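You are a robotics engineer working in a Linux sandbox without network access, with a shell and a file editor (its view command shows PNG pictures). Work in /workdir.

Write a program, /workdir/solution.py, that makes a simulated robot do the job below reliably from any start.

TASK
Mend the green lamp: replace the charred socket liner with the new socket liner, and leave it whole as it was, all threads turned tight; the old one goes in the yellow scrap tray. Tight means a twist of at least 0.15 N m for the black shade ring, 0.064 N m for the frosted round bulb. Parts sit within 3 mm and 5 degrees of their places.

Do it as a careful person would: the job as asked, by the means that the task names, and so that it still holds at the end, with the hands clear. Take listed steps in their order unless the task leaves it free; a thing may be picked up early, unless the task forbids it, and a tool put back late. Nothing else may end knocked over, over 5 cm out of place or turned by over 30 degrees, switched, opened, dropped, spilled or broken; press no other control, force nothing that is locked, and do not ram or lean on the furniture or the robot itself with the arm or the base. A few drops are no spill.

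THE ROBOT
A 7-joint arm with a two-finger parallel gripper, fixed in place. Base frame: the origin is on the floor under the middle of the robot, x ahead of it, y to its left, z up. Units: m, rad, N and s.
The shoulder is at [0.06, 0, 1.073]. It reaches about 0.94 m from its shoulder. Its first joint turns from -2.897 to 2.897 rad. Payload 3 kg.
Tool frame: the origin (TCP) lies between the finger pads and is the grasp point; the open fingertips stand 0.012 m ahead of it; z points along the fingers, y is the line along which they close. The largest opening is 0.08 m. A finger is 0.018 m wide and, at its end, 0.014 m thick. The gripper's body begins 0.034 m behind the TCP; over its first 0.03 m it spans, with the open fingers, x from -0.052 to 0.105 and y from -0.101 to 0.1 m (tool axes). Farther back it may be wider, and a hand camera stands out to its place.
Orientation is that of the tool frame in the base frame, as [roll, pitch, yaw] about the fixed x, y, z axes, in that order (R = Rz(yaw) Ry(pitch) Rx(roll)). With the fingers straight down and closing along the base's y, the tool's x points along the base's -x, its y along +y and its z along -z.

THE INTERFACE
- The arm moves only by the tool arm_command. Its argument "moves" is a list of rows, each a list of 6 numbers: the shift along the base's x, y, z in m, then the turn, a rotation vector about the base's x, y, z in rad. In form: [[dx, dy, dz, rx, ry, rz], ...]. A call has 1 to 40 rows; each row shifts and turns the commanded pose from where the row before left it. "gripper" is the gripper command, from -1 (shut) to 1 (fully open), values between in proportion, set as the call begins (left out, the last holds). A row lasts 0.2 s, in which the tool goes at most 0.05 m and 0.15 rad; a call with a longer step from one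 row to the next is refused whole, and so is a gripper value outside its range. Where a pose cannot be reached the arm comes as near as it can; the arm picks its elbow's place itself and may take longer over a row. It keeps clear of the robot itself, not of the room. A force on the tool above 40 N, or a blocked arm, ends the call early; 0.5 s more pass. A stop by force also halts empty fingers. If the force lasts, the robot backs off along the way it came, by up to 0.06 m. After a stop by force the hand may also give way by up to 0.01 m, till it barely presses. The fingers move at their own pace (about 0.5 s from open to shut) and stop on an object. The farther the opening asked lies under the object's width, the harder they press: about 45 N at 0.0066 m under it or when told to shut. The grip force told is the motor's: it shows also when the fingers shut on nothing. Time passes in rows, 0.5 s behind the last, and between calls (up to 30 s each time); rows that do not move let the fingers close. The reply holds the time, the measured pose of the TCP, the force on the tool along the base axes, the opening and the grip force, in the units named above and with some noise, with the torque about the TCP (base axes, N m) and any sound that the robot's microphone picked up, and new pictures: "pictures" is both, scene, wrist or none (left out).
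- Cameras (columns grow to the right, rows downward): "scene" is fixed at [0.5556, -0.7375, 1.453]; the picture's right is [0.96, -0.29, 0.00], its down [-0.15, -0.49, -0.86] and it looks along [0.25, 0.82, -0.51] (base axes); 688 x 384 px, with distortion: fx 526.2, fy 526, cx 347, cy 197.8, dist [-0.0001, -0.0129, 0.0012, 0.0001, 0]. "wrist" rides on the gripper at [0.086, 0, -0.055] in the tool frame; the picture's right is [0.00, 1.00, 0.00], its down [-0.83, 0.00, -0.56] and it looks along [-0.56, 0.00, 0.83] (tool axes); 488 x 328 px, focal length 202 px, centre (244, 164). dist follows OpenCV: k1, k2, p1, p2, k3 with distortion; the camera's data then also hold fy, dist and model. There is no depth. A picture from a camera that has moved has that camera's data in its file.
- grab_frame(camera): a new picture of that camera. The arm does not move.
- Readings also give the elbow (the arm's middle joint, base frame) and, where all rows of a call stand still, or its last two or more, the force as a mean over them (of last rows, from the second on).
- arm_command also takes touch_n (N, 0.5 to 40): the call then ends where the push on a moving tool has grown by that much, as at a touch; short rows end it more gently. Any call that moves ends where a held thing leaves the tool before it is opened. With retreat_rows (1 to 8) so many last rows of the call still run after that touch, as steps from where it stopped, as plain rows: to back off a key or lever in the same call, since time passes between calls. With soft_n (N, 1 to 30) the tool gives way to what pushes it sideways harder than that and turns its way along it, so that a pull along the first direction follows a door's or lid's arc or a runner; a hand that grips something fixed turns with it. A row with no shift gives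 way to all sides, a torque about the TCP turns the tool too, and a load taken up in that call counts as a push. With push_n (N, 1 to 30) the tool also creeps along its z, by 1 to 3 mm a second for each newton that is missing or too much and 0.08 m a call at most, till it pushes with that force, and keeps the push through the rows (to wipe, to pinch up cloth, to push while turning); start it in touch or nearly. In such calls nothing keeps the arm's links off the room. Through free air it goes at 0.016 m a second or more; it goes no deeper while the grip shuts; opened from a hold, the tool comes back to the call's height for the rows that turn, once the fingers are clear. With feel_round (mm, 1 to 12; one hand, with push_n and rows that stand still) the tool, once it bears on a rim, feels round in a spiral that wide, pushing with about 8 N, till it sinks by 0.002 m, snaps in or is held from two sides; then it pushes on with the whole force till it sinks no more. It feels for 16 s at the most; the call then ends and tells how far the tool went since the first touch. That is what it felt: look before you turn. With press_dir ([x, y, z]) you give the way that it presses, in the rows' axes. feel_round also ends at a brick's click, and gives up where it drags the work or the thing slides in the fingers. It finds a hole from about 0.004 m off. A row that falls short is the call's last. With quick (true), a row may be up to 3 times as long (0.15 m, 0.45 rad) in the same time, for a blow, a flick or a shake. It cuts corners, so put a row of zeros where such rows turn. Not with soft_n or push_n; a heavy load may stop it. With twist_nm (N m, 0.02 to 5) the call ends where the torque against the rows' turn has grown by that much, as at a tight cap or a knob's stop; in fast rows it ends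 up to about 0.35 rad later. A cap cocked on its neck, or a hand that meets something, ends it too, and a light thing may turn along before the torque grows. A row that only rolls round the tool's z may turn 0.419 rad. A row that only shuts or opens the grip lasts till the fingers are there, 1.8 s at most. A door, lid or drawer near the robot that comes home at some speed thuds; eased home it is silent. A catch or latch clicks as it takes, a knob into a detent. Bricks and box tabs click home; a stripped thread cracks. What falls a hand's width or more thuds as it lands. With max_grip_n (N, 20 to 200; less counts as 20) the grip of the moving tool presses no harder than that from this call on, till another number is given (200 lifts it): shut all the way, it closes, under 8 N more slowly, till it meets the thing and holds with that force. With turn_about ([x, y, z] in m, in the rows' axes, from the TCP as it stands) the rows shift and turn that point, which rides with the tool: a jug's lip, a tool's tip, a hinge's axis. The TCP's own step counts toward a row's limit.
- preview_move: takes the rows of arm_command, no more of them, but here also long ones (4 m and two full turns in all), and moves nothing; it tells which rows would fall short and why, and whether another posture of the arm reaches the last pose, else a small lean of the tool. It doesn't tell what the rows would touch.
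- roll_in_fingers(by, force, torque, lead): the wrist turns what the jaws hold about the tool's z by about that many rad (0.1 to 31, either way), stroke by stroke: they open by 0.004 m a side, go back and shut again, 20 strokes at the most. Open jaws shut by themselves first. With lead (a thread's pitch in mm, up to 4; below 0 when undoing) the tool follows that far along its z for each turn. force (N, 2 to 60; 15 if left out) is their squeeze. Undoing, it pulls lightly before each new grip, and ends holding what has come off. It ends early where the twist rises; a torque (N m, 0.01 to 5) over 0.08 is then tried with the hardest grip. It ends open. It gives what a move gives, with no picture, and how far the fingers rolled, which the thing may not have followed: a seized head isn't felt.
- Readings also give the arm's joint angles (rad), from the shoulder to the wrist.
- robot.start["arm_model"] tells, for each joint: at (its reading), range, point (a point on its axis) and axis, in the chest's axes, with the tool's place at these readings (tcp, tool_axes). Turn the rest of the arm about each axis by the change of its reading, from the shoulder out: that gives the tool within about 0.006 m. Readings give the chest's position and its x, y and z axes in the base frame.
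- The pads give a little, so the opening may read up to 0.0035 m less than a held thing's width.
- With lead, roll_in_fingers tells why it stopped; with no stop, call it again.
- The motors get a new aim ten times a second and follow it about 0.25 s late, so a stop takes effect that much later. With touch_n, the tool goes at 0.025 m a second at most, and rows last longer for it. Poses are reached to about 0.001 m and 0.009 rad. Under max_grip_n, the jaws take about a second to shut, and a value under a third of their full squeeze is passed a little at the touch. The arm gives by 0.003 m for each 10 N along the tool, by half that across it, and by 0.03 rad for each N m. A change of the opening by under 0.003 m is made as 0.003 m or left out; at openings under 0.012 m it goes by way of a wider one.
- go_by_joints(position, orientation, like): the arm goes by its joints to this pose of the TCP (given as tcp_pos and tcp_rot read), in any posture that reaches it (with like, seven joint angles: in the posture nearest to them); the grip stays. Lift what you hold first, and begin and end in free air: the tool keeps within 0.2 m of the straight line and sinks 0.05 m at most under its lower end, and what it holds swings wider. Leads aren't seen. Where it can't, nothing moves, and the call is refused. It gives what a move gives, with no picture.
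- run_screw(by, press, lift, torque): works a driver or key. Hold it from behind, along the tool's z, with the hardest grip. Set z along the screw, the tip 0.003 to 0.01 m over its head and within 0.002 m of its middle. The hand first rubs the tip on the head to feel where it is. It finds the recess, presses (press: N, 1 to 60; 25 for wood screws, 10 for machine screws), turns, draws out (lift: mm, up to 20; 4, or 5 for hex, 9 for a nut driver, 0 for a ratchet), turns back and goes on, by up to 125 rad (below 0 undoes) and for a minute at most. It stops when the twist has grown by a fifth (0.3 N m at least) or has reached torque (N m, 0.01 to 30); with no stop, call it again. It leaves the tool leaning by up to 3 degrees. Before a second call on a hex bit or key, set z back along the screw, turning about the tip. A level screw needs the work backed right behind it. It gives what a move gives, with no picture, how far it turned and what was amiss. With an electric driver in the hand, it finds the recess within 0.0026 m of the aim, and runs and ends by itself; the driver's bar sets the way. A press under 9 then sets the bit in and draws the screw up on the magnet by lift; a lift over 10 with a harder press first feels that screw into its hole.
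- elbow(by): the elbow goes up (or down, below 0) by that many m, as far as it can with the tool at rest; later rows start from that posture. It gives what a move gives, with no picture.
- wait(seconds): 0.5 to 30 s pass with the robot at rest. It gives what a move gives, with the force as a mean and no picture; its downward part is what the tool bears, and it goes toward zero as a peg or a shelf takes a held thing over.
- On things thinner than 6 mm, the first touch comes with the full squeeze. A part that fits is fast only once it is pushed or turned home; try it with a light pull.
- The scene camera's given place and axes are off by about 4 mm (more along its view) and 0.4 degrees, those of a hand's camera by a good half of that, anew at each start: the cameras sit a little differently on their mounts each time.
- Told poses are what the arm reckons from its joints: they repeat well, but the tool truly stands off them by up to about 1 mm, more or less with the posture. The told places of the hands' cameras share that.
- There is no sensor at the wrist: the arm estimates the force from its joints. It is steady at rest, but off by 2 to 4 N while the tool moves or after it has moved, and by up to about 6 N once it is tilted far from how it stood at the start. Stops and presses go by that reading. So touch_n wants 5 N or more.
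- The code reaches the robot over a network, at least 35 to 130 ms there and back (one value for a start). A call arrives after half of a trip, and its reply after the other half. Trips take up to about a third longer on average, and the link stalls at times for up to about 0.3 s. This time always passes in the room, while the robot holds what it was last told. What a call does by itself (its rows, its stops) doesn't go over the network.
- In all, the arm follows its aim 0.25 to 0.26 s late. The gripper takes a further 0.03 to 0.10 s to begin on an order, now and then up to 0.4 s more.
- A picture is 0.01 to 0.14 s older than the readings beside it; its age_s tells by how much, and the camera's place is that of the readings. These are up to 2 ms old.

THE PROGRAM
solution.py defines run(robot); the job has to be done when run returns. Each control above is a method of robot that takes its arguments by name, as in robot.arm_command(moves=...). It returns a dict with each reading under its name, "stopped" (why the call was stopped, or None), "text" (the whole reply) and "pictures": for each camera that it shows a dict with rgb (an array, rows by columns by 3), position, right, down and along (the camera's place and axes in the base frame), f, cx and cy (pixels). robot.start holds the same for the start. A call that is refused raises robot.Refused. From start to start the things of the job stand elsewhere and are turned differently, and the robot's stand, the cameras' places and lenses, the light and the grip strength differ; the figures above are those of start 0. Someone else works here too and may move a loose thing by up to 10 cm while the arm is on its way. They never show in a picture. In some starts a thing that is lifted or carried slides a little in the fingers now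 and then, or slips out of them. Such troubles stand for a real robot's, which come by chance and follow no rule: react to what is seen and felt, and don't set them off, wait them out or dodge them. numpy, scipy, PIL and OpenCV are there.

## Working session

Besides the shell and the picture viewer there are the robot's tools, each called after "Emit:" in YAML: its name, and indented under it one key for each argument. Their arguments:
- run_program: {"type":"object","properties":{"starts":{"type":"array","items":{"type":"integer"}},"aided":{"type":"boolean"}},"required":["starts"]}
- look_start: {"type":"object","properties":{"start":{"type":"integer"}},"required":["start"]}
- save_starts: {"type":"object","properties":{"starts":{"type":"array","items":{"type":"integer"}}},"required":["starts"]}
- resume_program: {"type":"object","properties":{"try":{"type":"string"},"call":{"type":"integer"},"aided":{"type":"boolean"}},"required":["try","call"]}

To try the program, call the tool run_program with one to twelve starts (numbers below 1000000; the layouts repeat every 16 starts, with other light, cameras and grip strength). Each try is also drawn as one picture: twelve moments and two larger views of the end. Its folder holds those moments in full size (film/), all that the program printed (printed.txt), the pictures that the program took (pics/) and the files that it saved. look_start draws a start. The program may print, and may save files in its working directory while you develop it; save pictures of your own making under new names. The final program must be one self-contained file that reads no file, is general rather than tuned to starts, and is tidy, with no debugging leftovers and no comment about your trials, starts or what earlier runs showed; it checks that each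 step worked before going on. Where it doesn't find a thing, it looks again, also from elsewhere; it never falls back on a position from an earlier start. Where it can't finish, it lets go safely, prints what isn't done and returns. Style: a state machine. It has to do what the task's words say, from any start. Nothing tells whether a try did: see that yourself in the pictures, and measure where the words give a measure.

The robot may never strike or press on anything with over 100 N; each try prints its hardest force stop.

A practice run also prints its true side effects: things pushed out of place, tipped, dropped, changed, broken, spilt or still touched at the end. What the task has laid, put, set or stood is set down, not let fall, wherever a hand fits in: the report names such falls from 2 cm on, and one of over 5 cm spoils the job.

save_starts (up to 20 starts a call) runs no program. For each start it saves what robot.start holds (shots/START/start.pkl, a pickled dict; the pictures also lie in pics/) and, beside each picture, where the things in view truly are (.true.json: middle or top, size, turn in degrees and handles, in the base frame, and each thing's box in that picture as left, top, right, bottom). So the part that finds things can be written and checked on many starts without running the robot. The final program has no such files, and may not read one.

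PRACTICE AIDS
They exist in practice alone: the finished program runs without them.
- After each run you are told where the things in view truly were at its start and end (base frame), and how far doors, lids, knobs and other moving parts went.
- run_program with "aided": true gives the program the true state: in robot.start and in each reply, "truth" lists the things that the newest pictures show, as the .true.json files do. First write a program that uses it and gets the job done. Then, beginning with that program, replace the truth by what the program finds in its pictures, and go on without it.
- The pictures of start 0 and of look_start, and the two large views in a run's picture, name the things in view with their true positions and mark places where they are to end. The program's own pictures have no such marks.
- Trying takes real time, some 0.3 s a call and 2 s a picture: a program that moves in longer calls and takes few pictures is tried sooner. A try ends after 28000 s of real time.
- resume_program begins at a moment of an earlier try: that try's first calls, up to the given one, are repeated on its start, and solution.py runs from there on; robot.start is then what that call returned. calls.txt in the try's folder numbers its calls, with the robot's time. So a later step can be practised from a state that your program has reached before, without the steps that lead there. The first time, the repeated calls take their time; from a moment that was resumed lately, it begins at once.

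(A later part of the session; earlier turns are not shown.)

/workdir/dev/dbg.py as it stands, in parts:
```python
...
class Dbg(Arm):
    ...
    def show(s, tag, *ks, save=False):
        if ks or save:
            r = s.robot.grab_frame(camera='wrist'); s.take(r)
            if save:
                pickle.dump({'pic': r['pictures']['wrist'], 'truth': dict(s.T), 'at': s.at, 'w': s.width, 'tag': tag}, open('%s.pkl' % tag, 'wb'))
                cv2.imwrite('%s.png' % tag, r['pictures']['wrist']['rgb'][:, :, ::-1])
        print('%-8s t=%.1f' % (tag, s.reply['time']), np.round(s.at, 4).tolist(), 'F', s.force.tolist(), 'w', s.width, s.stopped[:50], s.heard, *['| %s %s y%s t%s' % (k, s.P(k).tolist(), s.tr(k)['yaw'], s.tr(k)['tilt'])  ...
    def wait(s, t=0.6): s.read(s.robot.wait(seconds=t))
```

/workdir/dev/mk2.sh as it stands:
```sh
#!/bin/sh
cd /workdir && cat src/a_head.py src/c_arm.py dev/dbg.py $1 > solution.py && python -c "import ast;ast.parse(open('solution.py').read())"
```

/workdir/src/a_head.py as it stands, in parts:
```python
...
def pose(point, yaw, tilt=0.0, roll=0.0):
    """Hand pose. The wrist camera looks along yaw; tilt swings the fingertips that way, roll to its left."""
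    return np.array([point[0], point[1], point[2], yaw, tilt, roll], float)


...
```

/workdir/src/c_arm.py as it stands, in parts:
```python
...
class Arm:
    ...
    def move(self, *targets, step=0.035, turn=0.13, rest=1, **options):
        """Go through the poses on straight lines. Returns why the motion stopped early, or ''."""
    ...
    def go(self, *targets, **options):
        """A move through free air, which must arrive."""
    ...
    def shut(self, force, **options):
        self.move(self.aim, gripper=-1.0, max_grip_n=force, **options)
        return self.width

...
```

Emit:
resume_program:
  try: "027_start16"
  call: 154
  aided: true

```text
start 16: the program ran to its end; ended at 478 s after 95 calls; force stops 1, the hardest at 40 N; side effects: lp bulb is still touched; picture: runs/028_start16/film.png
truly, at the start (base frame, m): new socket liner middle [0.552, 0.433, 0.768], turned 11.0 degrees; green enamel shade middle [0.636, 0.297, 0.831], turned -45.0 degrees; opal lamp dome middle [0.636, 0.297, 0.886], turned -45.0 degrees; yellow scrap tray top [0.783, 0.136, 0.755], turned 45.0 degrees; green lamp base middle [0.636, 0.297, 0.795], turned -45.0 degrees; lamp repair board middle [0.682, 0.357, 0.754], turned -45.0 degrees
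truly, at the end (base frame, m): new socket liner middle [0.637, 0.297, 0.822], turned 8.0 degrees; green enamel shade middle [0.637, 0.297, 0.831], turned -55.0 degrees; opal lamp dome middle [0.681, 0.443, 0.798], turned -45.0 degrees; brass socket shell middle [0.637, 0.297, 0.825], turned -55.0 degrees; black shade ring middle [0.637, 0.297, 0.827], turned -61.0 degrees; frosted round bulb middle [0.637, 0.297, 0.861], turned 70.0 degrees; charred socket liner middle [0.785, 0.137, 0.772], turned -45.0 degrees; yellow scrap tray top [0.784, 0.136, 0.755], turned 45.0 degrees; green lamp base middle [0.637, 0.297, 0.795], turned -50.0 degrees; lamp repair board middle [0.682, 0.357, 0.754], turned -45.0 degrees; brown lamp plug middle [0.781, 0.282, 0.758], turned 45.0 degrees; brown lamp cord middle [0.828, 0.263, 0.754]; yellow scrap tray middle [0.784, 0.136, 0.762], turned -45.0 degrees
0.861] y71.0 t0 | base [0.637, 0.297, 0.795] y-49.0 t0
Mz 0.58  t=459.3 [0.6372, 0.2979, 0.8747, 1.2166, -0.003, -0.0016] F [-0.8, 0.6, -1.4] w 0.0442   | bulb [0.637, 0.297, 0.861] y71.0 t0 | base [0.637, 0.297, 0.795] y-49.0 t0
Mz 0.43  t=460.7 [0.6372, 0.2979, 0.8747, 1.2026, -0.004, -0.0016] F [-0.2, 0.5, -1.8] w 0.0442   | bulb [0.637, 0.297, 0.861] y71.0 t0 | base [0.637, 0.297, 0.795] y-49.0 t0
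Mz 0.38  t=462.2 [0.6372, 0.2979, 0.8747, 1.1866, -0.003, -0.0016] F [0.0, 0.1, -2.0] w 0.0442   | bulb [0.637, 0.297, 0.861] y71.0 t0 | base [0.637, 0.297, 0.795] y-50.0 t0
Mz 0.47  t=463.6 [0.6372, 0.2979, 0.8747, 1.1656, -0.003, -0.0016] F [0.6, 0.1, -1.1] w 0.0442   | bulb [0.637, 0.297, 0.861] y71.0 t0 | base [0.637, 0.297, 0.795] y-50.0 t0
Mz 0.55  t=465.1 [0.6372, 0.298, 0.8747, 1.1556, -0.003, -0.0016] F [0.3, 0.1, -0.9] w 0.0442   | bulb [0.637, 0.297, 0.861] y71.0 t0 | base [0.637, 0.297, 0.795] y-50.0 t0
Mz 0.50  t=466.5 [0.6373, 0.2981, 0.8747, 1.1386, -0.004, -0.0016] F [-0.1, -0.1, -0.7] w 0.044   | bulb [0.637, 0.297, 0.861] y70.0 t0 | base [0.637, 0.297, 0.795] y-50.0 t0
Mz 0.42  t=468.0 [0.6373, 0.2981, 0.8747, 1.1246, -0.003, -0.0016] F [-0.3, -0.9, -0.9] w 0.044   | bulb [0.637, 0.297, 0.861] y70.0 t0 | base [0.637, 0.297, 0.795] y-50.0 t0
Mz 0.42  t=469.4 [0.6374, 0.2983, 0.8747, 1.1116, -0.004, -0.0016] F [-0.4, -0.4, -0.5] w 0.044   | bulb [0.637, 0.297, 0.861] y70.0 t0 | base [0.637, 0.297, 0.795] y-50.0 t0
Mz 0.34  t=470.9 [0.6373, 0.298, 0.8747, 1.0926, -0.002, -0.0016] F [-0.1, -0.4, -0.2] w 0.0438   | bulb [0.637, 0.297, 0.861] y70.0 t0 | base [0.637, 0.297, 0.795] y-50.0 t0
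Mz 0.43  t=472.3 [0.6374, 0.2982, 0.8747, 1.0766, -0.002, -0.0016] F [-0.1, 0.2, -0.3] w 0.0438   | bulb [0.637, 0.297, 0.861] y70.0 t0 | base [0.637, 0.297, 0.795] y-50.0 t0
Mz 0.44  t=473.8 [0.6373, 0.2979, 0.8747, 1.0576, -0.004, -0.0016] F [-0.7, 0.1, -0.9] w 0.0436   | bulb [0.637, 0.297, 0.861] y70.0 t0 | base [0.637, 0.297, 0.795] y-50.0 t0
Mz 0.39  t=475.2 [0.6373, 0.298, 0.8747, 1.0476, -0.004, -0.0016] F [-0.5, -0.3, -0.9] w 0.0436   | bulb [0.637, 0.297, 0.861] y70.0 t0 | base [0.637, 0.297, 0.795] y-50.0 t0
Mz 0.32  t=476.7 [0.6374, 0.2982, 0.8747, 1.0316, -0.004, 0.0006] F [-0.5, 0.7, -0.9] w 0.0434   | bulb [0.637, 0.297, 0.861] y70.0 t0 | base [0.637, 0.297, 0.795] y-50.0 t0
Mz 0.42  t=478.1 [0.6373, 0.2979, 0.8747, 1.0146, -0.004, -0.0004] F [-0.2, 0.9, -1.6] w 0.0432   | bulb [0.637, 0.297, 0.861] y70.0 t0 | base [0.637, 0.297, 0.795] y-50.0 t0
```

```bash
cd /workdir; head -24 runs/028_start16/printed.txt | sed -e 's/F \[.*w 0/w 0/' | cut -c1-170
```

```text
start    t=400.7 [0.6371, 0.2979, 0.875, 0.0996, -0.016, 0.0016] w 0.0652   | base [0.637, 0.297, 0.795] y-48.0 t0 | bulb [0.637, 0.297, 0.861] y84.0 t0
free 0.04 -0.402  [-0.06, -0.12, -0.03]
free 0.06 -0.001 stopped in row 2: the torque grew by the amount as [-0.1, 0.01, -0.36]
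free 0.08 -0.016 stopped in row 2: the torque grew by the amount as [-0.2, -0.05, -0.2]
free 0.11 -0.138 stopped in row 6: the torque grew by the amount as [-0.12, -0.18, 0.0]
shut 0.04000000000000001
Mz 0.08  t=421.6 [0.6367, 0.2977, 0.8749, 1.5886, 0.002, 0.0016] w 0.0438   | bulb [0.637, 0.297, 0.861] y83.0 t0 | base [0.637, 0.297, 0.795] y-48.0 t0
Mz 0.07  t=423.1 [0.6367, 0.2977, 0.8749, 1.5776, 0.002, 0.0016] w 0.0438   | bulb [0.637, 0.297, 0.861] y82.0 t0 | base [0.637, 0.297, 0.795] y-48.0 t0
Mz 0.00  t=424.5 [0.6367, 0.2977, 0.8749, 1.5636, 0.002, 0.0016] w 0.0438   | bulb [0.637, 0.297, 0.861] y81.0 t0 | base [0.637, 0.297, 0.795] y-48.0 t0
Mz 0.00  t=426.0 [0.6367, 0.2977, 0.8749, 1.5486, 0.002, 0.0016] w 0.0438   | bulb [0.637, 0.297, 0.861] y81.0 t0 | base [0.637, 0.297, 0.795] y-48.0 t0
Mz -0.12 t=427.4 [0.6367, 0.2977, 0.8749, 1.5336, 0.001, 0.0016] w 0.0438   | bulb [0.637, 0.297, 0.861] y80.0 t0 | base [0.637, 0.297, 0.795] y-48.0 t0
Mz 0.04  t=428.9 [0.6367, 0.2977, 0.8749, 1.5186, 0.002, 0.0016] w 0.0438   | bulb [0.637, 0.297, 0.861] y79.0 t0 | base [0.637, 0.297, 0.795] y-48.0 t0
Mz 0.05  t=430.3 [0.6367, 0.2977, 0.8749, 1.5046, 0.002, 0.0016] w 0.0438   | bulb [0.637, 0.297, 0.861] y78.0 t0 | base [0.637, 0.297, 0.795] y-48.0 t0
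Mz 0.01  t=431.8 [0.6367, 0.2977, 0.8749, 1.4906, 0.002, 0.0016] w 0.0438   | bulb [0.637, 0.297, 0.861] y77.0 t0 | base [0.637, 0.297, 0.795] y-48.0 t0
Mz 0.16  t=433.2 [0.6367, 0.2977, 0.8749, 1.4746, 0.002, 0.0016] w 0.0438   | bulb [0.637, 0.297, 0.861] y76.0 t0 | base [0.637, 0.297, 0.795] y-48.0 t0
Mz 0.04  t=434.7 [0.6367, 0.2977, 0.8748, 1.4606, 0.002, 0.0016] w 0.0438   | bulb [0.637, 0.297, 0.861] y75.0 t0 | base [0.637, 0.297, 0.795] y-48.0 t0
Mz 0.10  t=436.1 [0.6367, 0.2977, 0.8748, 1.4396, 0.002, 0.0016] w 0.0438   | bulb [0.637, 0.297, 0.861] y74.0 t0 | base [0.637, 0.297, 0.795] y-48.0 t0
Mz 0.03  t=437.6 [0.6367, 0.2977, 0.8748, 1.4256, 0.001, 0.0016] w 0.0438   | bulb [0.637, 0.297, 0.861] y74.0 t0 | base [0.637, 0.297, 0.795] y-48.0 t0
Mz 0.10  t=439.0 [0.6367, 0.2977, 0.8748, 1.4116, 0.002, 0.0016] w 0.0438   | bulb [0.637, 0.297, 0.861] y73.0 t0 | base [0.637, 0.297, 0.795] y-48.0 t0
Mz 0.40  t=440.4 [0.6367, 0.2977, 0.8748, 1.4016, 0.002, 0.0016] w 0.0438   | bulb [0.637, 0.297, 0.861] y72.0 t0 | base [0.637, 0.297, 0.795] y-48.0 t0
Mz 0.57  t=441.9 [0.6367, 0.2977, 0.8748, 1.3996, 0.002, 0.0016] w 0.0438   | bulb [0.637, 0.297, 0.861] y72.0 t0 | base [0.637, 0.297, 0.795] y-48.0 t0
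Mz 0.91  t=443.3 [0.6368, 0.2979, 0.8748, 1.3836, 0.002, 0.0016] w 0.044   | bulb [0.637, 0.297, 0.861] y72.0 t0 | base [0.637, 0.297, 0.795] y-48.0 t0
Mz 0.72  t=444.8 [0.6368, 0.2979, 0.8748, 1.3666, 0.002, 0.0004] w 0.044   | bulb [0.637, 0.297, 0.861] y72.0 t0 | base [0.637, 0.297, 0.795] y-48.0 t0
Mz 0.71  t=446.2 [0.6368, 0.298, 0.8748, 1.3576, 0.004, -0.0006] w 0.044   | bulb [0.637, 0.297, 0.861] y72.0 t0 | base [0.637, 0.297, 0.795] y-48.0 t0
```

```bash
cd /workdir; grep -c heard runs/028_start16/printed.txt; cat > dev/e21.py <<'EOF'
def run(robot):
    a = Dbg(robot); a.wait()
    a.go(pose(a.at[:3], 1.6)); h = a.aim.copy()
    def mz(n, t=0.5):
        out = []
        for _ in range(n): a.wait(t); out.append(a.reply['moment'][2])
        return np.array(out)
    for t, n in ((0.5, 16), (3, 6)):
        m = mz(n, t); print('wait', t, m, m.mean().round(3), m.std().round(3))
    print(a.reply['text'])
    for tq in (0.15, 0.2, 0.25):
        out = []
        for k in range(5):
            a.go(h); y = a.at[3]; why = a.move(pose(h, h[3] - 0.3), turn=0.008, twist_nm=tq, rest=0); out.append(round(a.at[3] - y, 3))
        print('free', tq, out)
    a.go(h); a.move(pose(h, h[3] - 0.04)); m = mz(8); print('free after -', m.mean().round(3), 'lag', (a.at[3] - a.aim[3]).round(4))
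    a.move(h); m = mz(8); print('free after +', m.mean().round(3), 'lag', (a.at[3] - a.aim[3]).round(4))
    a.shut(25); a.move(pose(h, h[3] + 0.4), turn=0.05); m = mz(8); a.show('back %.3f' % m.mean(), 'bulb')
    for k in range(22):
        a.move(pose(a.aim, a.aim[3] - (0.1 if k < 3 else 0.025))); m = mz(8); a.show('Mz %.3f lag %.4f' % (m.mean(), a.at[3] - a.aim[3]), 'bulb', 'base')
        if m.mean() > 0.3: break
EOF
dev/mk2.sh dev/e21.py
```

```text
0
```

Emit:
resume_program:
  try: "027_start16"
  call: 154
  aided: true

```text
start 16: the program ran to its end; ended at 737 s after 244 calls; force stops 0; side effects: lp bulb is still touched; picture: runs/029_start16/film.png
truly, at the start (base frame, m): new socket liner middle [0.552, 0.433, 0.768], turned 11.0 degrees; green enamel shade middle [0.636, 0.297, 0.831], turned -45.0 degrees; opal lamp dome middle [0.636, 0.297, 0.886], turned -45.0 degrees; yellow scrap tray top [0.783, 0.136, 0.755], turned 45.0 degrees; green lamp base middle [0.636, 0.297, 0.795], turned -45.0 degrees; lamp repair board middle [0.682, 0.357, 0.754], turned -45.0 degrees
truly, at the end (base frame, m): new socket liner middle [0.637, 0.298, 0.822], turned 9.0 degrees; green enamel shade middle [0.636, 0.297, 0.831], turned -54.0 degrees; opal lamp dome middle [0.681, 0.443, 0.798], turned -45.0 degrees; brass socket shell middle [0.636, 0.297, 0.825], turned -54.0 degrees; black shade ring middle [0.636, 0.297, 0.827], turned -59.0 degrees; frosted round bulb middle [0.636, 0.297, 0.861], turned 71.0 degrees; charred socket liner middle [0.785, 0.137, 0.772], turned -45.0 degrees; yellow scrap tray top [0.784, 0.136, 0.755], turned 45.0 degrees; green lamp base middle [0.636, 0.297, 0.795], turned -49.0 degrees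; lamp repair board middle [0.682, 0.357, 0.754], turned -45.0 degrees; brown lamp plug middle [0.781, 0.282, 0.758], turned 45.0 degrees; brown lamp cord middle [0.827, 0.264, 0.754]; yellow scrap tray middle [0.784, 0.136, 0.762], turned -45.0 degrees
] w 0.0436   | bulb [0.637, 0.297, 0.861] y89.0 t0 | base [0.637, 0.297, 0.795] y-48.0 t0
Mz -0.184 lag 0.0036 t=621.2 [0.6367, 0.2983, 0.8756, 1.6786, -0.0, -0.0016] F [0.6, 0.2, -2.1] w 0.0436   | bulb [0.637, 0.297, 0.861] y88.0 t0 | base [0.637, 0.297, 0.795] y-48.0 t0
Mz 0.060 lag 0.0076 t=630.9 [0.6368, 0.2983, 0.8756, 1.6576, -0.0, -0.0016] F [0.7, 0.0, -1.9] w 0.0436   | bulb [0.637, 0.297, 0.861] y86.0 t0 | base [0.637, 0.297, 0.795] y-48.0 t0
Mz -0.069 lag 0.0036 t=640.5 [0.6368, 0.2983, 0.8756, 1.6286, -0.0, -0.0016] F [-0.1, 0.1, -2.0] w 0.0436   | bulb [0.637, 0.297, 0.861] y85.0 t0 | base [0.637, 0.297, 0.795] y-48.0 t0
Mz 0.092 lag 0.0036 t=650.1 [0.6368, 0.2983, 0.8756, 1.6036, -0.0, -0.0016] F [-0.3, 0.1, -1.6] w 0.0436   | bulb [0.636, 0.297, 0.861] y83.0 t0 | base [0.637, 0.297, 0.795] y-48.0 t0
Mz -0.177 lag 0.0046 t=659.7 [0.6368, 0.2983, 0.8756, 1.5796, -0.0, -0.0016] F [0.2, 0.0, -1.3] w 0.0434   | bulb [0.636, 0.297, 0.861] y82.0 t0 | base [0.636, 0.297, 0.795] y-48.0 t0
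Mz -0.232 lag 0.0056 t=669.3 [0.6368, 0.2983, 0.8756, 1.5556, -0.0, -0.0016] F [-0.3, 0.2, -1.6] w 0.0434   | bulb [0.636, 0.297, 0.861] y80.0 t0 | base [0.636, 0.297, 0.795] y-48.0 t0
Mz 0.024 lag 0.0056 t=678.9 [0.6368, 0.2983, 0.8756, 1.5306, 0.002, -0.0016] F [-0.5, -0.9, -1.4] w 0.0434   | bulb [0.636, 0.297, 0.861] y79.0 t0 | base [0.636, 0.297, 0.795] y-48.0 t0
Mz -0.139 lag 0.0026 t=688.5 [0.6368, 0.2983, 0.8756, 1.5026, 0.002, -0.0016] F [-1.2, -0.5, -1.5] w 0.0434   | bulb [0.636, 0.297, 0.861] y77.0 t0 | base [0.636, 0.297, 0.795] y-48.0 t0
Mz -0.166 lag 0.0096 t=698.1 [0.6368, 0.2983, 0.8756, 1.4846, 0.002, -0.0016] F [-1.1, -1.1, -1.7] w 0.0434   | bulb [0.636, 0.297, 0.861] y76.0 t0 | base [0.636, 0.297, 0.795] y-48.0 t0
Mz -0.085 lag 0.0076 t=707.7 [0.6369, 0.2983, 0.8756, 1.4576, 0.002, -0.0016] F [0.2, -1.0, -1.6] w 0.0434   | bulb [0.636, 0.297, 0.861] y75.0 t0 | base [0.636, 0.297, 0.795] y-48.0 t0
Mz -0.030 lag 0.0076 t=717.4 [0.6369, 0.2983, 0.8756, 1.4326, 0.002, -0.0016] F [-0.1, -0.2, -1.4] w 0.0434   | bulb [0.636, 0.297, 0.861] y73.0 t0 | base [0.636, 0.297, 0.795] y-48.0 t0
Mz 0.056 lag 0.0096 t=727.0 [0.6369, 0.2984, 0.8756, 1.4096, 0.002, -0.0016] F [-0.3, -0.5, -1.5] w 0.0434   | bulb [0.636, 0.297, 0.861] y72.0 t0 | base [0.636, 0.297, 0.795] y-48.0 t0
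Mz 0.546 lag 0.0226 t=736.8 [0.6369, 0.2984, 0.8756, 1.3976, 0.002, -0.0016] F [-0.2, -0.5, -1.4] w 0.0434   | bulb [0.636, 0.297, 0.861] y71.0 t0 | base [0.636, 0.297, 0.795] y-49.0 t0
```

```bash
cd /workdir; sed -e 's/F \[.*w 0/w 0/' runs/029_start16/printed.txt | cut -c1-190
```

```text
wait 0.5 [-0.1  -0.09 -0.1  -0.1  -0.1  -0.09 -0.09 -0.1  -0.09 -0.09 -0.09 -0.09
 -0.08 -0.09 -0.1  -0.09] -0.093 0.006
wait 3 [-0.09 -0.08 -0.09 -0.09 -0.08 -0.08] -0.085 0.005
time: 442.4
tcp_pos: [0.6375, 0.2977, 0.8757]
tcp_rot: [-3.138, 0.002, -1.541]
ft_force: [-0.9, -0.1, -1.0]
mean force: [-0.93, -0.15, -1.12]
moment: [0.19, -0.09, -0.08]
gripper_width: 0.0652
gripper_force: 0.1
joint angles: [0.166, 0.574, 0.339, 1.82, -0.257, 0.785, -0.963]
elbow: [0.2889, 0.0662, 1.296]
chest position: [0.0001, 0.0, 1.0731]
chest axes: [[1.0, 0.0, 0.0], [0.0, 1.0, 0.0], [0.0, 0.0, 1.0]]
stops so far: 1, the hardest at 40 N
free 0.15 [np.float64(-0.089), np.float64(-0.089), np.float64(-0.116), np.float64(-0.059), np.float64(-0.011)]
free 0.2 [np.float64(-0.211), np.float64(-0.018), np.float64(-0.295), np.float64(-0.299), np.float64(-0.006)]
free 0.25 [np.float64(-0.24), np.float64(-0.298), np.float64(-0.298), np.float64(-0.297), np.float64(-0.295)]
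free after - -0.05 lag 0.0086
free after + -0.028 lag 0.0006
back -0.090 t=582.4 [0.6366, 0.2982, 0.8757, 2.0036, -0.002, -0.0016] w 0.0436   | bulb [0.637, 0.297, 0.861] y106.0 t0
Mz -0.002 lag 0.0026 t=592.0 [0.6366, 0.2982, 0.8756, 1.9026, -0.0, -0.0016] w 0.0436   | bulb [0.637, 0.297, 0.861] y101.0 t0 | base [0.637, 0.297, 0.795] y-48.0 t0
Mz 0.004 lag 0.0086 t=601.5 [0.6367, 0.2983, 0.8756, 1.8086, -0.0, -0.0016] w 0.0436   | bulb [0.637, 0.297, 0.861] y95.0 t0 | base [0.637, 0.297, 0.795] y-48.0 t0
Mz 0.020 lag 0.0086 t=611.7 [0.6367, 0.2983, 0.8756, 1.7086, -0.0, -0.0016] w 0.0436   | bulb [0.637, 0.297, 0.861] y89.0 t0 | base [0.637, 0.297, 0.795] y-48.0 t0
Mz -0.184 lag 0.0036 t=621.2 [0.6367, 0.2983, 0.8756, 1.6786, -0.0, -0.0016] w 0.0436   | bulb [0.637, 0.297, 0.861] y88.0 t0 | base [0.637, 0.297, 0.795] y-48.0 t0
Mz 0.060 lag 0.0076 t=630.9 [0.6368, 0.2983, 0.8756, 1.6576, -0.0, -0.0016] w 0.0436   | bulb [0.637, 0.297, 0.861] y86.0 t0 | base [0.637, 0.297, 0.795] y-48.0 t0
Mz -0.069 lag 0.0036 t=640.5 [0.6368, 0.2983, 0.8756, 1.6286, -0.0, -0.0016] w 0.0436   | bulb [0.637, 0.297, 0.861] y85.0 t0 | base [0.637, 0.297, 0.795] y-48.0 t0
Mz 0.092 lag 0.0036 t=650.1 [0.6368, 0.2983, 0.8756, 1.6036, -0.0, -0.0016] w 0.0436   | bulb [0.636, 0.297, 0.861] y83.0 t0 | base [0.637, 0.297, 0.795] y-48.0 t0
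Mz -0.177 lag 0.0046 t=659.7 [0.6368, 0.2983, 0.8756, 1.5796, -0.0, -0.0016] w 0.0434   | bulb [0.636, 0.297, 0.861] y82.0 t0 | base [0.636, 0.297, 0.795] y-48.0 t0
Mz -0.232 lag 0.0056 t=669.3 [0.6368, 0.2983, 0.8756, 1.5556, -0.0, -0.0016] w 0.0434   | bulb [0.636, 0.297, 0.861] y80.0 t0 | base [0.636, 0.297, 0.795] y-48.0 t0
Mz 0.024 lag 0.0056 t=678.9 [0.6368, 0.2983, 0.8756, 1.5306, 0.002, -0.0016] w 0.0434   | bulb [0.636, 0.297, 0.861] y79.0 t0 | base [0.636, 0.297, 0.795] y-48.0 t0
Mz -0.139 lag 0.0026 t=688.5 [0.6368, 0.2983, 0.8756, 1.5026, 0.002, -0.0016] w 0.0434   | bulb [0.636, 0.297, 0.861] y77.0 t0 | base [0.636, 0.297, 0.795] y-48.0 t0
Mz -0.166 lag 0.0096 t=698.1 [0.6368, 0.2983, 0.8756, 1.4846, 0.002, -0.0016] w 0.0434   | bulb [0.636, 0.297, 0.861] y76.0 t0 | base [0.636, 0.297, 0.795] y-48.0 t0
Mz -0.085 lag 0.0076 t=707.7 [0.6369, 0.2983, 0.8756, 1.4576, 0.002, -0.0016] w 0.0434   | bulb [0.636, 0.297, 0.861] y75.0 t0 | base [0.636, 0.297, 0.795] y-48.0 t0
Mz -0.030 lag 0.0076 t=717.4 [0.6369, 0.2983, 0.8756, 1.4326, 0.002, -0.0016] w 0.0434   | bulb [0.636, 0.297, 0.861] y73.0 t0 | base [0.636, 0.297, 0.795] y-48.0 t0
Mz 0.056 lag 0.0096 t=727.0 [0.6369, 0.2984, 0.8756, 1.4096, 0.002, -0.0016] w 0.0434   | bulb [0.636, 0.297, 0.861] y72.0 t0 | base [0.636, 0.297, 0.795] y-48.0 t0
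Mz 0.546 lag 0.0226 t=736.8 [0.6369, 0.2984, 0.8756, 1.3976, 0.002, -0.0016] w 0.0434   | bulb [0.636, 0.297, 0.861] y71.0 t0 | base [0.636, 0.297, 0.795] y-49.0 t0
```

```bash
cd /workdir && ls && ls dev src && cat dev/build.sh && cat src/a_head.py src/b_vision.py src/b_shapes.py
```

```text
dev
pics
runs
shots
solution.py
src
start0
dev:
ba.py
build.sh
dbg.py
e1.py
e10.py
e11.py
e12.py
e13.py
e14.py
e15.py
e16.py
e17.py
e18.py
e19.py
e2.py
e20.py
e21.py
e3.py
e4.py
e5.py
e6.py
e7.py
e8.py
e9.py
hook.py
lib.py
m_scene0.png
m_scene1.png
m_wrist0.png
m_wrist1.png
mk.sh
mk2.sh
mont.py
mounts.pkl
pk.py
t1.py
t2.py
tile.py
v.png
v1.py
v10.py
v10b.py
v11.py
v12.py
v13.py
v14.py
v2.png
v2.py
v3.py
v4.py
v5.py
v6.py
v7.py
v8.py
v9.py
vis.py
vlib.py

src:
a_head.py
b_shapes.py
b_vision.py
c_arm.py
d_bench.py
e_plan.py
f_job.py
#!/bin/sh
# build.sh [extra files...]
cd /workdir && cat src/a_head.py src/b_vision.py src/b_shapes.py src/c_arm.py src/d_bench.py src/e_plan.py src/f_job.py "$@" > solution.py && python -c "import ast;ast.parse(open('solution.py').read())" && wc -l solution.py
"""Mend the green lamp: take it apart, swap the charred socket liner for the new one, build it up again.

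The dome is parked on the board and the bulb in its wooden block. The brass shell, the shade and the ring
come off and go back as one piece, called "shade" here. All parts are round, so they are found by fitting
their outlines to the wrist camera's pictures. Lengths are in m, those of the outlines in mm.
"""
from collections import Counter
from contextlib import suppress
from enum import Enum
from functools import lru_cache

import cv2
import numpy as np
from scipy.spatial.transform import Rotation

UP = np.array([0.0, 0.0, 1.0])
FLAT = np.array([1.0, 1.0, 0.0])
FINGERS_DOWN = np.diag([-1.0, 1.0, -1.0])


class Setback(Exception):
    """A step did not work out; the state machine looks again and repeats it."""


# ---------------------------------------------------------------- geometry

def unit(v):
    v = np.asarray(v, float)
    return v / np.maximum(np.linalg.norm(v, axis=-1, keepdims=True), 1e-12)


def heading(angle):
    return np.array([np.cos(angle), np.sin(angle), 0.0])


def wrap(angle):
    return (angle + np.pi) % (2 * np.pi) - np.pi


def apart(a, b):
    """Distance on the level."""
    return np.linalg.norm(np.asarray(a)[..., :2] - np.asarray(b)[..., :2], axis=-1)


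def square_grid(middle, spread, step):
    ticks = step * np.arange(-int(spread / step), int(spread / step) + 1)
    return middle + np.stack(np.meshgrid(ticks, ticks, [0.0]), -1)[:, :, 0]


def pose(point, yaw, tilt=0.0, roll=0.0):
    """Hand pose. The wrist camera looks along yaw; tilt swings the fingertips that way, roll to its left."""
    return np.array([point[0], point[1], point[2], yaw, tilt, roll], float)


def frame(hand):
    return Rotation.from_euler("ZYX", [hand[3], -hand[4], hand[5]]).as_matrix() @ FINGERS_DOWN


def carried(points, hand):
    return hand[:3] + points @ frame(hand).T


def raised(hand, dz):
    moved = np.array(hand, float)
    moved[2] += dz
    return moved


def at_height(hand, z):
    return raised(hand, z - hand[2])


class Place:
    """Where a round part is: the middle of its lower end and the direction of its axis."""

    def __init__(self, foot, axis=UP):
        self.foot = np.array(foot, float)
        self.axis = unit(axis)
        side = unit(np.cross(self.axis, [1.0, 0, 0] if abs(self.axis[0]) < 0.9 else [0, 1.0, 0]))
        self.axes = np.array([side, np.cross(self.axis, side), self.axis])
        self.lean = np.arccos(np.clip(self.axis[2], -1, 1))

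    def along(self, distance):
        return self.foot + distance * self.axis

    def local(self, points):
        return (points - self.foot) @ self.axes.T

    def seen_from(self, hand):
        return Place((self.foot - hand[:3]) @ frame(hand), self.axis @ frame(hand))

    def carried_by(self, hand):
        return Place(carried(self.foot, hand), frame(hand) @ self.axis)


class Shape:
    """A body of revolution. `section` runs outward, up and inward again as (radius, height).
    `rims` are circles that show as edges: (radius, height, 1 if brighter inside or -1 if outside)."""

    AROUND = np.linspace(0, 2 * np.pi, 121)
    CELL = 0.00025
    MARGIN = 0.03

    def __init__(self, section, rims=()):
        self.section = np.array(section, float) / 1000
        self.rims = np.array(rims, float).reshape(-1, 3) / [1000, 1000, 1]
        self.radius, self.height = self.section.max(axis=0)
        skin = []
        for a, b in zip(self.section[:-1], self.section[1:]):
            normal = unit([b[1] - a[1], a[0] - b[0]])
            skin += [np.r_[point, normal] for point in np.linspace(a, b, int(np.linalg.norm(b - a) / 0.0015) + 2)]
        skin = np.array(skin)
        self.surface = np.concatenate([self.spun(skin[:, :2]), self.spun(skin[:, 2:])], -1)
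        self.points = self.surface[::5, ::6, :3].reshape(-1, 3)
        size = (np.array([self.height + 2 * self.MARGIN, self.radius + self.MARGIN]) / self.CELL).astype(int)
        solid = np.zeros(size, np.uint8)
        cv2.fillPoly(solid, [np.round((self.section + [0, self.MARGIN]) / self.CELL).astype(np.int32)], 1)
        self.field = self.CELL * (cv2.distanceTransform(1 - solid, cv2.DIST_L2, 5)
                                  - cv2.distanceTransform(solid, cv2.DIST_L2, 5))

    def spun(self, profile):
        r, z = profile[:, :1], profile[:, 1:2]
        return np.stack([r * np.cos(self.AROUND), r * np.sin(self.AROUND), z + 0 * self.AROUND], -1)

    def distance(self, points):
        """From the body to points in its own frame; below 0 inside."""
        column = np.minimum(np.hypot(points[..., 0], points[..., 1]) / self.CELL + 0.5, self.field.shape[1] - 1)
        row = np.clip((points[..., 2] + self.MARGIN) / self.CELL + 0.5, 0, self.field.shape[0] - 1)
        return self.field[row.astype(int), column.astype(int)]

    def hides(self, place, points, eye):
        """Which of the points lie behind this body, seen from the eye."""
        points, bound = place.local(points), np.hypot(self.radius, self.height / 2)
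        rays = unit(place.local(eye) - points)
        to_middle = UP * self.height / 2 - points
        nearest = (to_middle * rays).sum(axis=1)
        hidden = (to_middle ** 2).sum(axis=1) - nearest ** 2 < bound ** 2
        steps = np.maximum(nearest[hidden, None] + np.arange(-bound, bound, 0.001), 0.0015)
        probes = points[hidden, None] + rays[hidden, None] * steps[..., None]
        hidden[hidden] = (self.distance(probes) < -1.2 * self.CELL).any(axis=1)
        return hidden

    def edges(self, place, view, spacing=2.5):
        """Points of the outlines and rims in sight, their normals across the line of sight, their signs."""
        eye = place.local(view.position)
        ring = self.spun(self.rims).reshape(-1, 3)
        outward = unit(np.cross(np.cross(UP, ring), eye - ring)) * np.sign(eye[2] - ring[:, 2:])
        found = [np.c_[ring, outward, np.repeat(self.rims[:, 2], len(self.AROUND))]]
        facing = ((eye - self.surface[..., :3]) * self.surface[..., 3:]).sum(-1)
        for a, b in ((np.s_[:-1], np.s_[1:]), (np.s_[:, :-1], np.s_[:, 1:])):
            flips = facing[a] * facing[b] < 0
            share = (facing[a][flips] / (facing[a][flips] - facing[b][flips]))[:, None]
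            found.append(np.c_[self.surface[a][flips] * (1 - share) + self.surface[b][flips] * share, 0 * share])
        found = np.vstack(found)
        points = place.foot + found[:, :3] @ place.axes
        pixels = view.project(points)[0]
        keep = np.flatnonzero(view.sees(pixels))
        keep = keep[~self.hides(place, points[keep], view.position)]
        keep = keep[np.unique((pixels[keep] / spacing).astype(int) @ [4096, 1], return_index=True)[1]]
        for shape, where in view.blockers:
            keep = keep[~shape.hides(where, points[keep], view.position)]
        return points[keep], unit(found[keep, 3:6]) @ place.axes, found[keep, 6]


# ---------------------------------------------------------------- pictures

class View:
    """A picture with its camera, and what is known to stand in the way in it."""

    def __init__(self, picture, mount=np.zeros(6)):
        self.f = picture["f"]
        self.centre = np.array([picture["cx"], picture["cy"]]) - 0.5
        self.told = np.array(picture["position"]), unit([picture[k] for k in ("right", "down", "along")])
        self.remount(mount)
        self.rgb = cv2.GaussianBlur(picture["rgb"].astype(np.float32), (0, 0), 0.6)
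        self.soft = cv2.GaussianBlur(self.rgb, (0, 0), 1.0)
        self.slopes = [cv2.Sobel(self.soft, cv2.CV_32F, dx, 1 - dx) / 8 for dx in (1, 0)]
        self.clear = np.zeros(self.rgb.shape[:2], np.uint8)
        self.clear[3:-12, 3:-3] = 1
        self.blockers = []

    def remount(self, mount):
        """Correct the told camera by a shift and a turn in its own axes."""
        position, axes = self.told
        self.position = position + mount[:3] @ axes
        self.axes = Rotation.from_rotvec(mount[3:]).as_matrix().T @ axes

    def cover(self, corners):
        cv2.fillConvexPoly(self.clear, cv2.convexHull(self.project(corners)[0].astype(np.int32)), 0)

    def project(self, points):
        local = (points - self.position) @ self.axes.T
        depth = np.maximum(local[..., 2], 1e-3)
        return local[..., :2] * (self.f / depth)[..., None] + self.centre, depth

    def ray(self, pixel):
        return unit(np.r_[(np.asarray(pixel) - self.centre) / self.f, 1.0] @ self.axes)

    def on_level(self, pixel, z):
        ray = self.ray(pixel)
        return self.position + ray * (z - self.position[2]) / ray[2]

    @staticmethod
    def pick(image, pixels):
        grid = np.clip(pixels, -9, 2000).astype(np.float32).reshape(-1, pixels.shape[-2], 2)
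        return cv2.remap(image, grid, None, cv2.INTER_LINEAR).reshape(pixels.shape[:-1] + image.shape[2:])

    def sees(self, pixels):
        return self.pick(self.clear, pixels) > 0

    def shows(self, mask, points):
        """Whether the picture's mask is set where these points lie."""
        return self.pick(mask.astype(np.uint8) * self.clear, self.project(points)[0]) > 0

    def colour(self, points):
        return np.median(self.pick(self.rgb, self.project(points)[0]), axis=0)

    def blueness(self, against=0):
        """Blue against red (0) or green (1), counted from that of the bluest things in sight."""
        ratio = np.log((self.soft[..., 2] + 6) / (self.soft[..., against] + 6))
        return ratio - np.clip(np.percentile(ratio, 99), 0.2 - 0.2 * against, 0.7)

    def blue(self):
        return (self.blueness() > -0.28) & (self.blueness(1) > -0.22)

    def yellow(self):
        return self.blueness(1) < -0.9


def largest_patch(mask):
    """The outline of the largest patch in a mask, or None."""
    patches = cv2.findContours(mask.astype(np.uint8), cv2.RETR_EXTERNAL, cv2.CHAIN_APPROX_NONE)[0]
    return max(patches, key=cv2.contourArea) if patches else None


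def sweep(shape, view, guess, spread, rise=0.0):
    """The best match among places up to `spread` aside of the guess and `rise` above or below it."""
    points, normals, signs = shape.edges(guess, view, spacing=3.5)
    if len(points) < 8:
        return guess, 0.0
    step = 1.5 * np.linalg.norm(guess.along(shape.height / 2) - view.position) / view.f
    levels = step * np.arange(-int(rise / step), int(rise / step) + 1)
    shifts = np.vstack([square_grid(z * UP, spread, step).reshape(-1, 3) for z in levels])
    across = unit(normals @ view.axes[:2].T)
    scores = []
    for some in np.array_split(shifts, len(shifts) // 2000 + 1):
        gx, gy = (view.pick(slope, view.project(points + some[:, None])[0]) for slope in view.slopes)
        change = gx * across[:, :1] + gy * across[:, 1:]
        askew = np.linalg.norm(gx * across[:, 1:] - gy * across[:, :1], axis=-1)
        strength = np.linalg.norm(change, axis=-1) * (change.sum(-1) * signs <= 0)
        scores.append((np.maximum(strength - 1.5 * askew, 0) / (strength + 4)).sum(axis=1) / (len(points) + 4))
    scores = np.concatenate(scores)
    return Place(guess.foot + shifts[np.argmax(scores)], guess.axis), scores.max()


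def edge_misses(view, edges, window):
    """For each edge point: how many pixels farther out the picture has its edge, and how strong that is."""
    points, normals, signs = edges
    across = unit(normals @ view.axes[:2].T)
    offsets = np.arange(-window - 1, window + 1.25, 0.5)
    line = view.project(points)[0][:, None] + across[:, None] * offsets[:, None]
    beside = across[:, None, ::-1] * [1, -1]
    colours = sum(view.pick(view.rgb, line + k * beside) for k in (-1, 0, 1)) / 3
    change = colours[:, 2:] - colours[:, :-2]
    strength = np.linalg.norm(change, axis=-1) * (change.sum(-1) * signs[:, None] <= 0)
    before, here, after = strength[:, :-2], strength[:, 1:-1], strength[:, 2:]
    peaks = np.where((here >= before) & (here > after), here, 0)
    best = np.argmax(np.sqrt(peaks) * np.exp(-0.5 * (offsets[2:-2] / window) ** 2), axis=1)
    before, here, after, peak = (x[np.arange(len(best)), best] for x in (before, here, after, peaks))
    return offsets[2:-2][best] + 0.25 * (after - before) / np.maximum(2 * here - before - after, 1e-3), peak


def fit(shape, view, guess, height, lean):
    """Pull the shape onto the picture's edges; the guess may be off by about that height and lean.
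    Returns the place and the share of the shape's edges that the picture bears out."""
    loose = np.array([0.01, 0.01, height, lean, lean, lean])
    place, support = guess, 0.0
    for window in (3.0, 3.0, 2.5, 2.0, 1.5, 1.5):
        points, normals, _ = edges = shape.edges(place, view)
        if len(points) < 10:
            return guess, 0.0
        misses, strength = edge_misses(view, edges, window)
        weights = strength ** 2 / (strength ** 2 + 5 ** 2)
        middle = place.along(shape.height / 2)
        scale = view.f / view.project(points)[1] / np.linalg.norm(normals @ view.axes[:2].T, axis=1)
        rows = np.c_[normals, np.cross(points - middle, normals)] * scale[:, None]
        off = np.r_[middle - guess.along(shape.height / 2), np.cross(guess.axis, place.axis)]
        change = np.zeros(6)
        for _ in range(4):
            weighted = rows.T * weights / (1 + ((misses - rows @ change) / (0.5 * window)) ** 2) ** 2
            change = np.linalg.solve(weighted @ rows + np.diag(loose ** -2), weighted @ misses - off / loose ** 2)
        support = np.mean(weights * (np.abs(misses - rows @ change) < 0.7))
        axis = Rotation.from_rotvec(change[3:]).apply(place.axis)
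        place = Place(middle + change[:3] - axis * shape.height / 2, axis)
    return place, support


# ---------------------------------------------------------------- the things

DOME = Shape([(0, 0), (54, 0), (54, 7.5), (62, 7.5), (62.1, 10.2), (61.4, 19.8), (59, 29.4), (55.2, 38), (50.5, 45.5),
              (44.4, 52.6), (36.6, 59), (28.5, 63.9), (18.7, 67.4), (11.5, 69.9), (11, 71.1), (5.9, 73.6), (6, 78.1),
              (10.9, 82.3), (11.8, 90.3), (8.9, 94.3), (0, 94.4)])
BULB = Shape([(0, 0), (2.9, 0), (6.8, 3.8), (6.7, 21.6), (7.8, 22.6), (9.6, 26.9), (13, 33), (16.7, 38)]
             + [(22.55 * np.cos(a), 53.3 + 22.55 * np.sin(a)) for a in np.radians(np.arange(-30, 91, 10))])
LINER = Shape([(11.3, 0), (14.2, 0), (14.3, 35.3), (11.3, 34.6), (11.3, 0)], rims=[(11.3, 34.6, -1)])
SHADE = Shape([(12, 0), (20, 0), (20, 11), (47, 13), (55.7, 22.5), (62, 25.2), (61.6, 40.7), (60.2, 40.2),
               (58, 28), (48, 17), (17.5, 15), (18, 36.4), (16.3, 39.2), (11.8, 39.3), (12, 0)],
              rims=[(61.6, 40.7, 1), (60.2, 40.2, -1), (11.8, 39.3, -1)])
BASE = Shape([(0, 0), (57.3, 0), (57.7, 10.6), (54.6, 16.8), (12, 22), (6.6, 26), (6.6, 41), (16.9, 44.7),
              (19.1, 54.6), (11.1, 54.4), (11, 87.5), (7.2, 87.4), (7.2, 72), (0, 72)], rims=[(7.2, 87.4, -1)])
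HOLE = Shape([(7.5, 17.9), (7.6, 18)], rims=[(7.5, 18, -1)])
BLOCK = Shape([(7.5, 0), (21, 0), (21, 18), (7.5, 18), (7.5, 0)])
TRAY = Shape([(0, 0), (56, 0), (56, 22), (38, 22), (38, 4), (0, 4)])
FINGER_OUTLINE = np.array([[x, y, z] for x in (-0.009, 0.009) for y, z in
                           ((0.001, 0.013), (0.015, 0.013), (0.001, -0.012), (0.006, -0.04), (0.04, -0.04))])
TRAY_HALF = np.array([0.049, 0.041])
LIKELY, SURE = 0.42, 0.65
```

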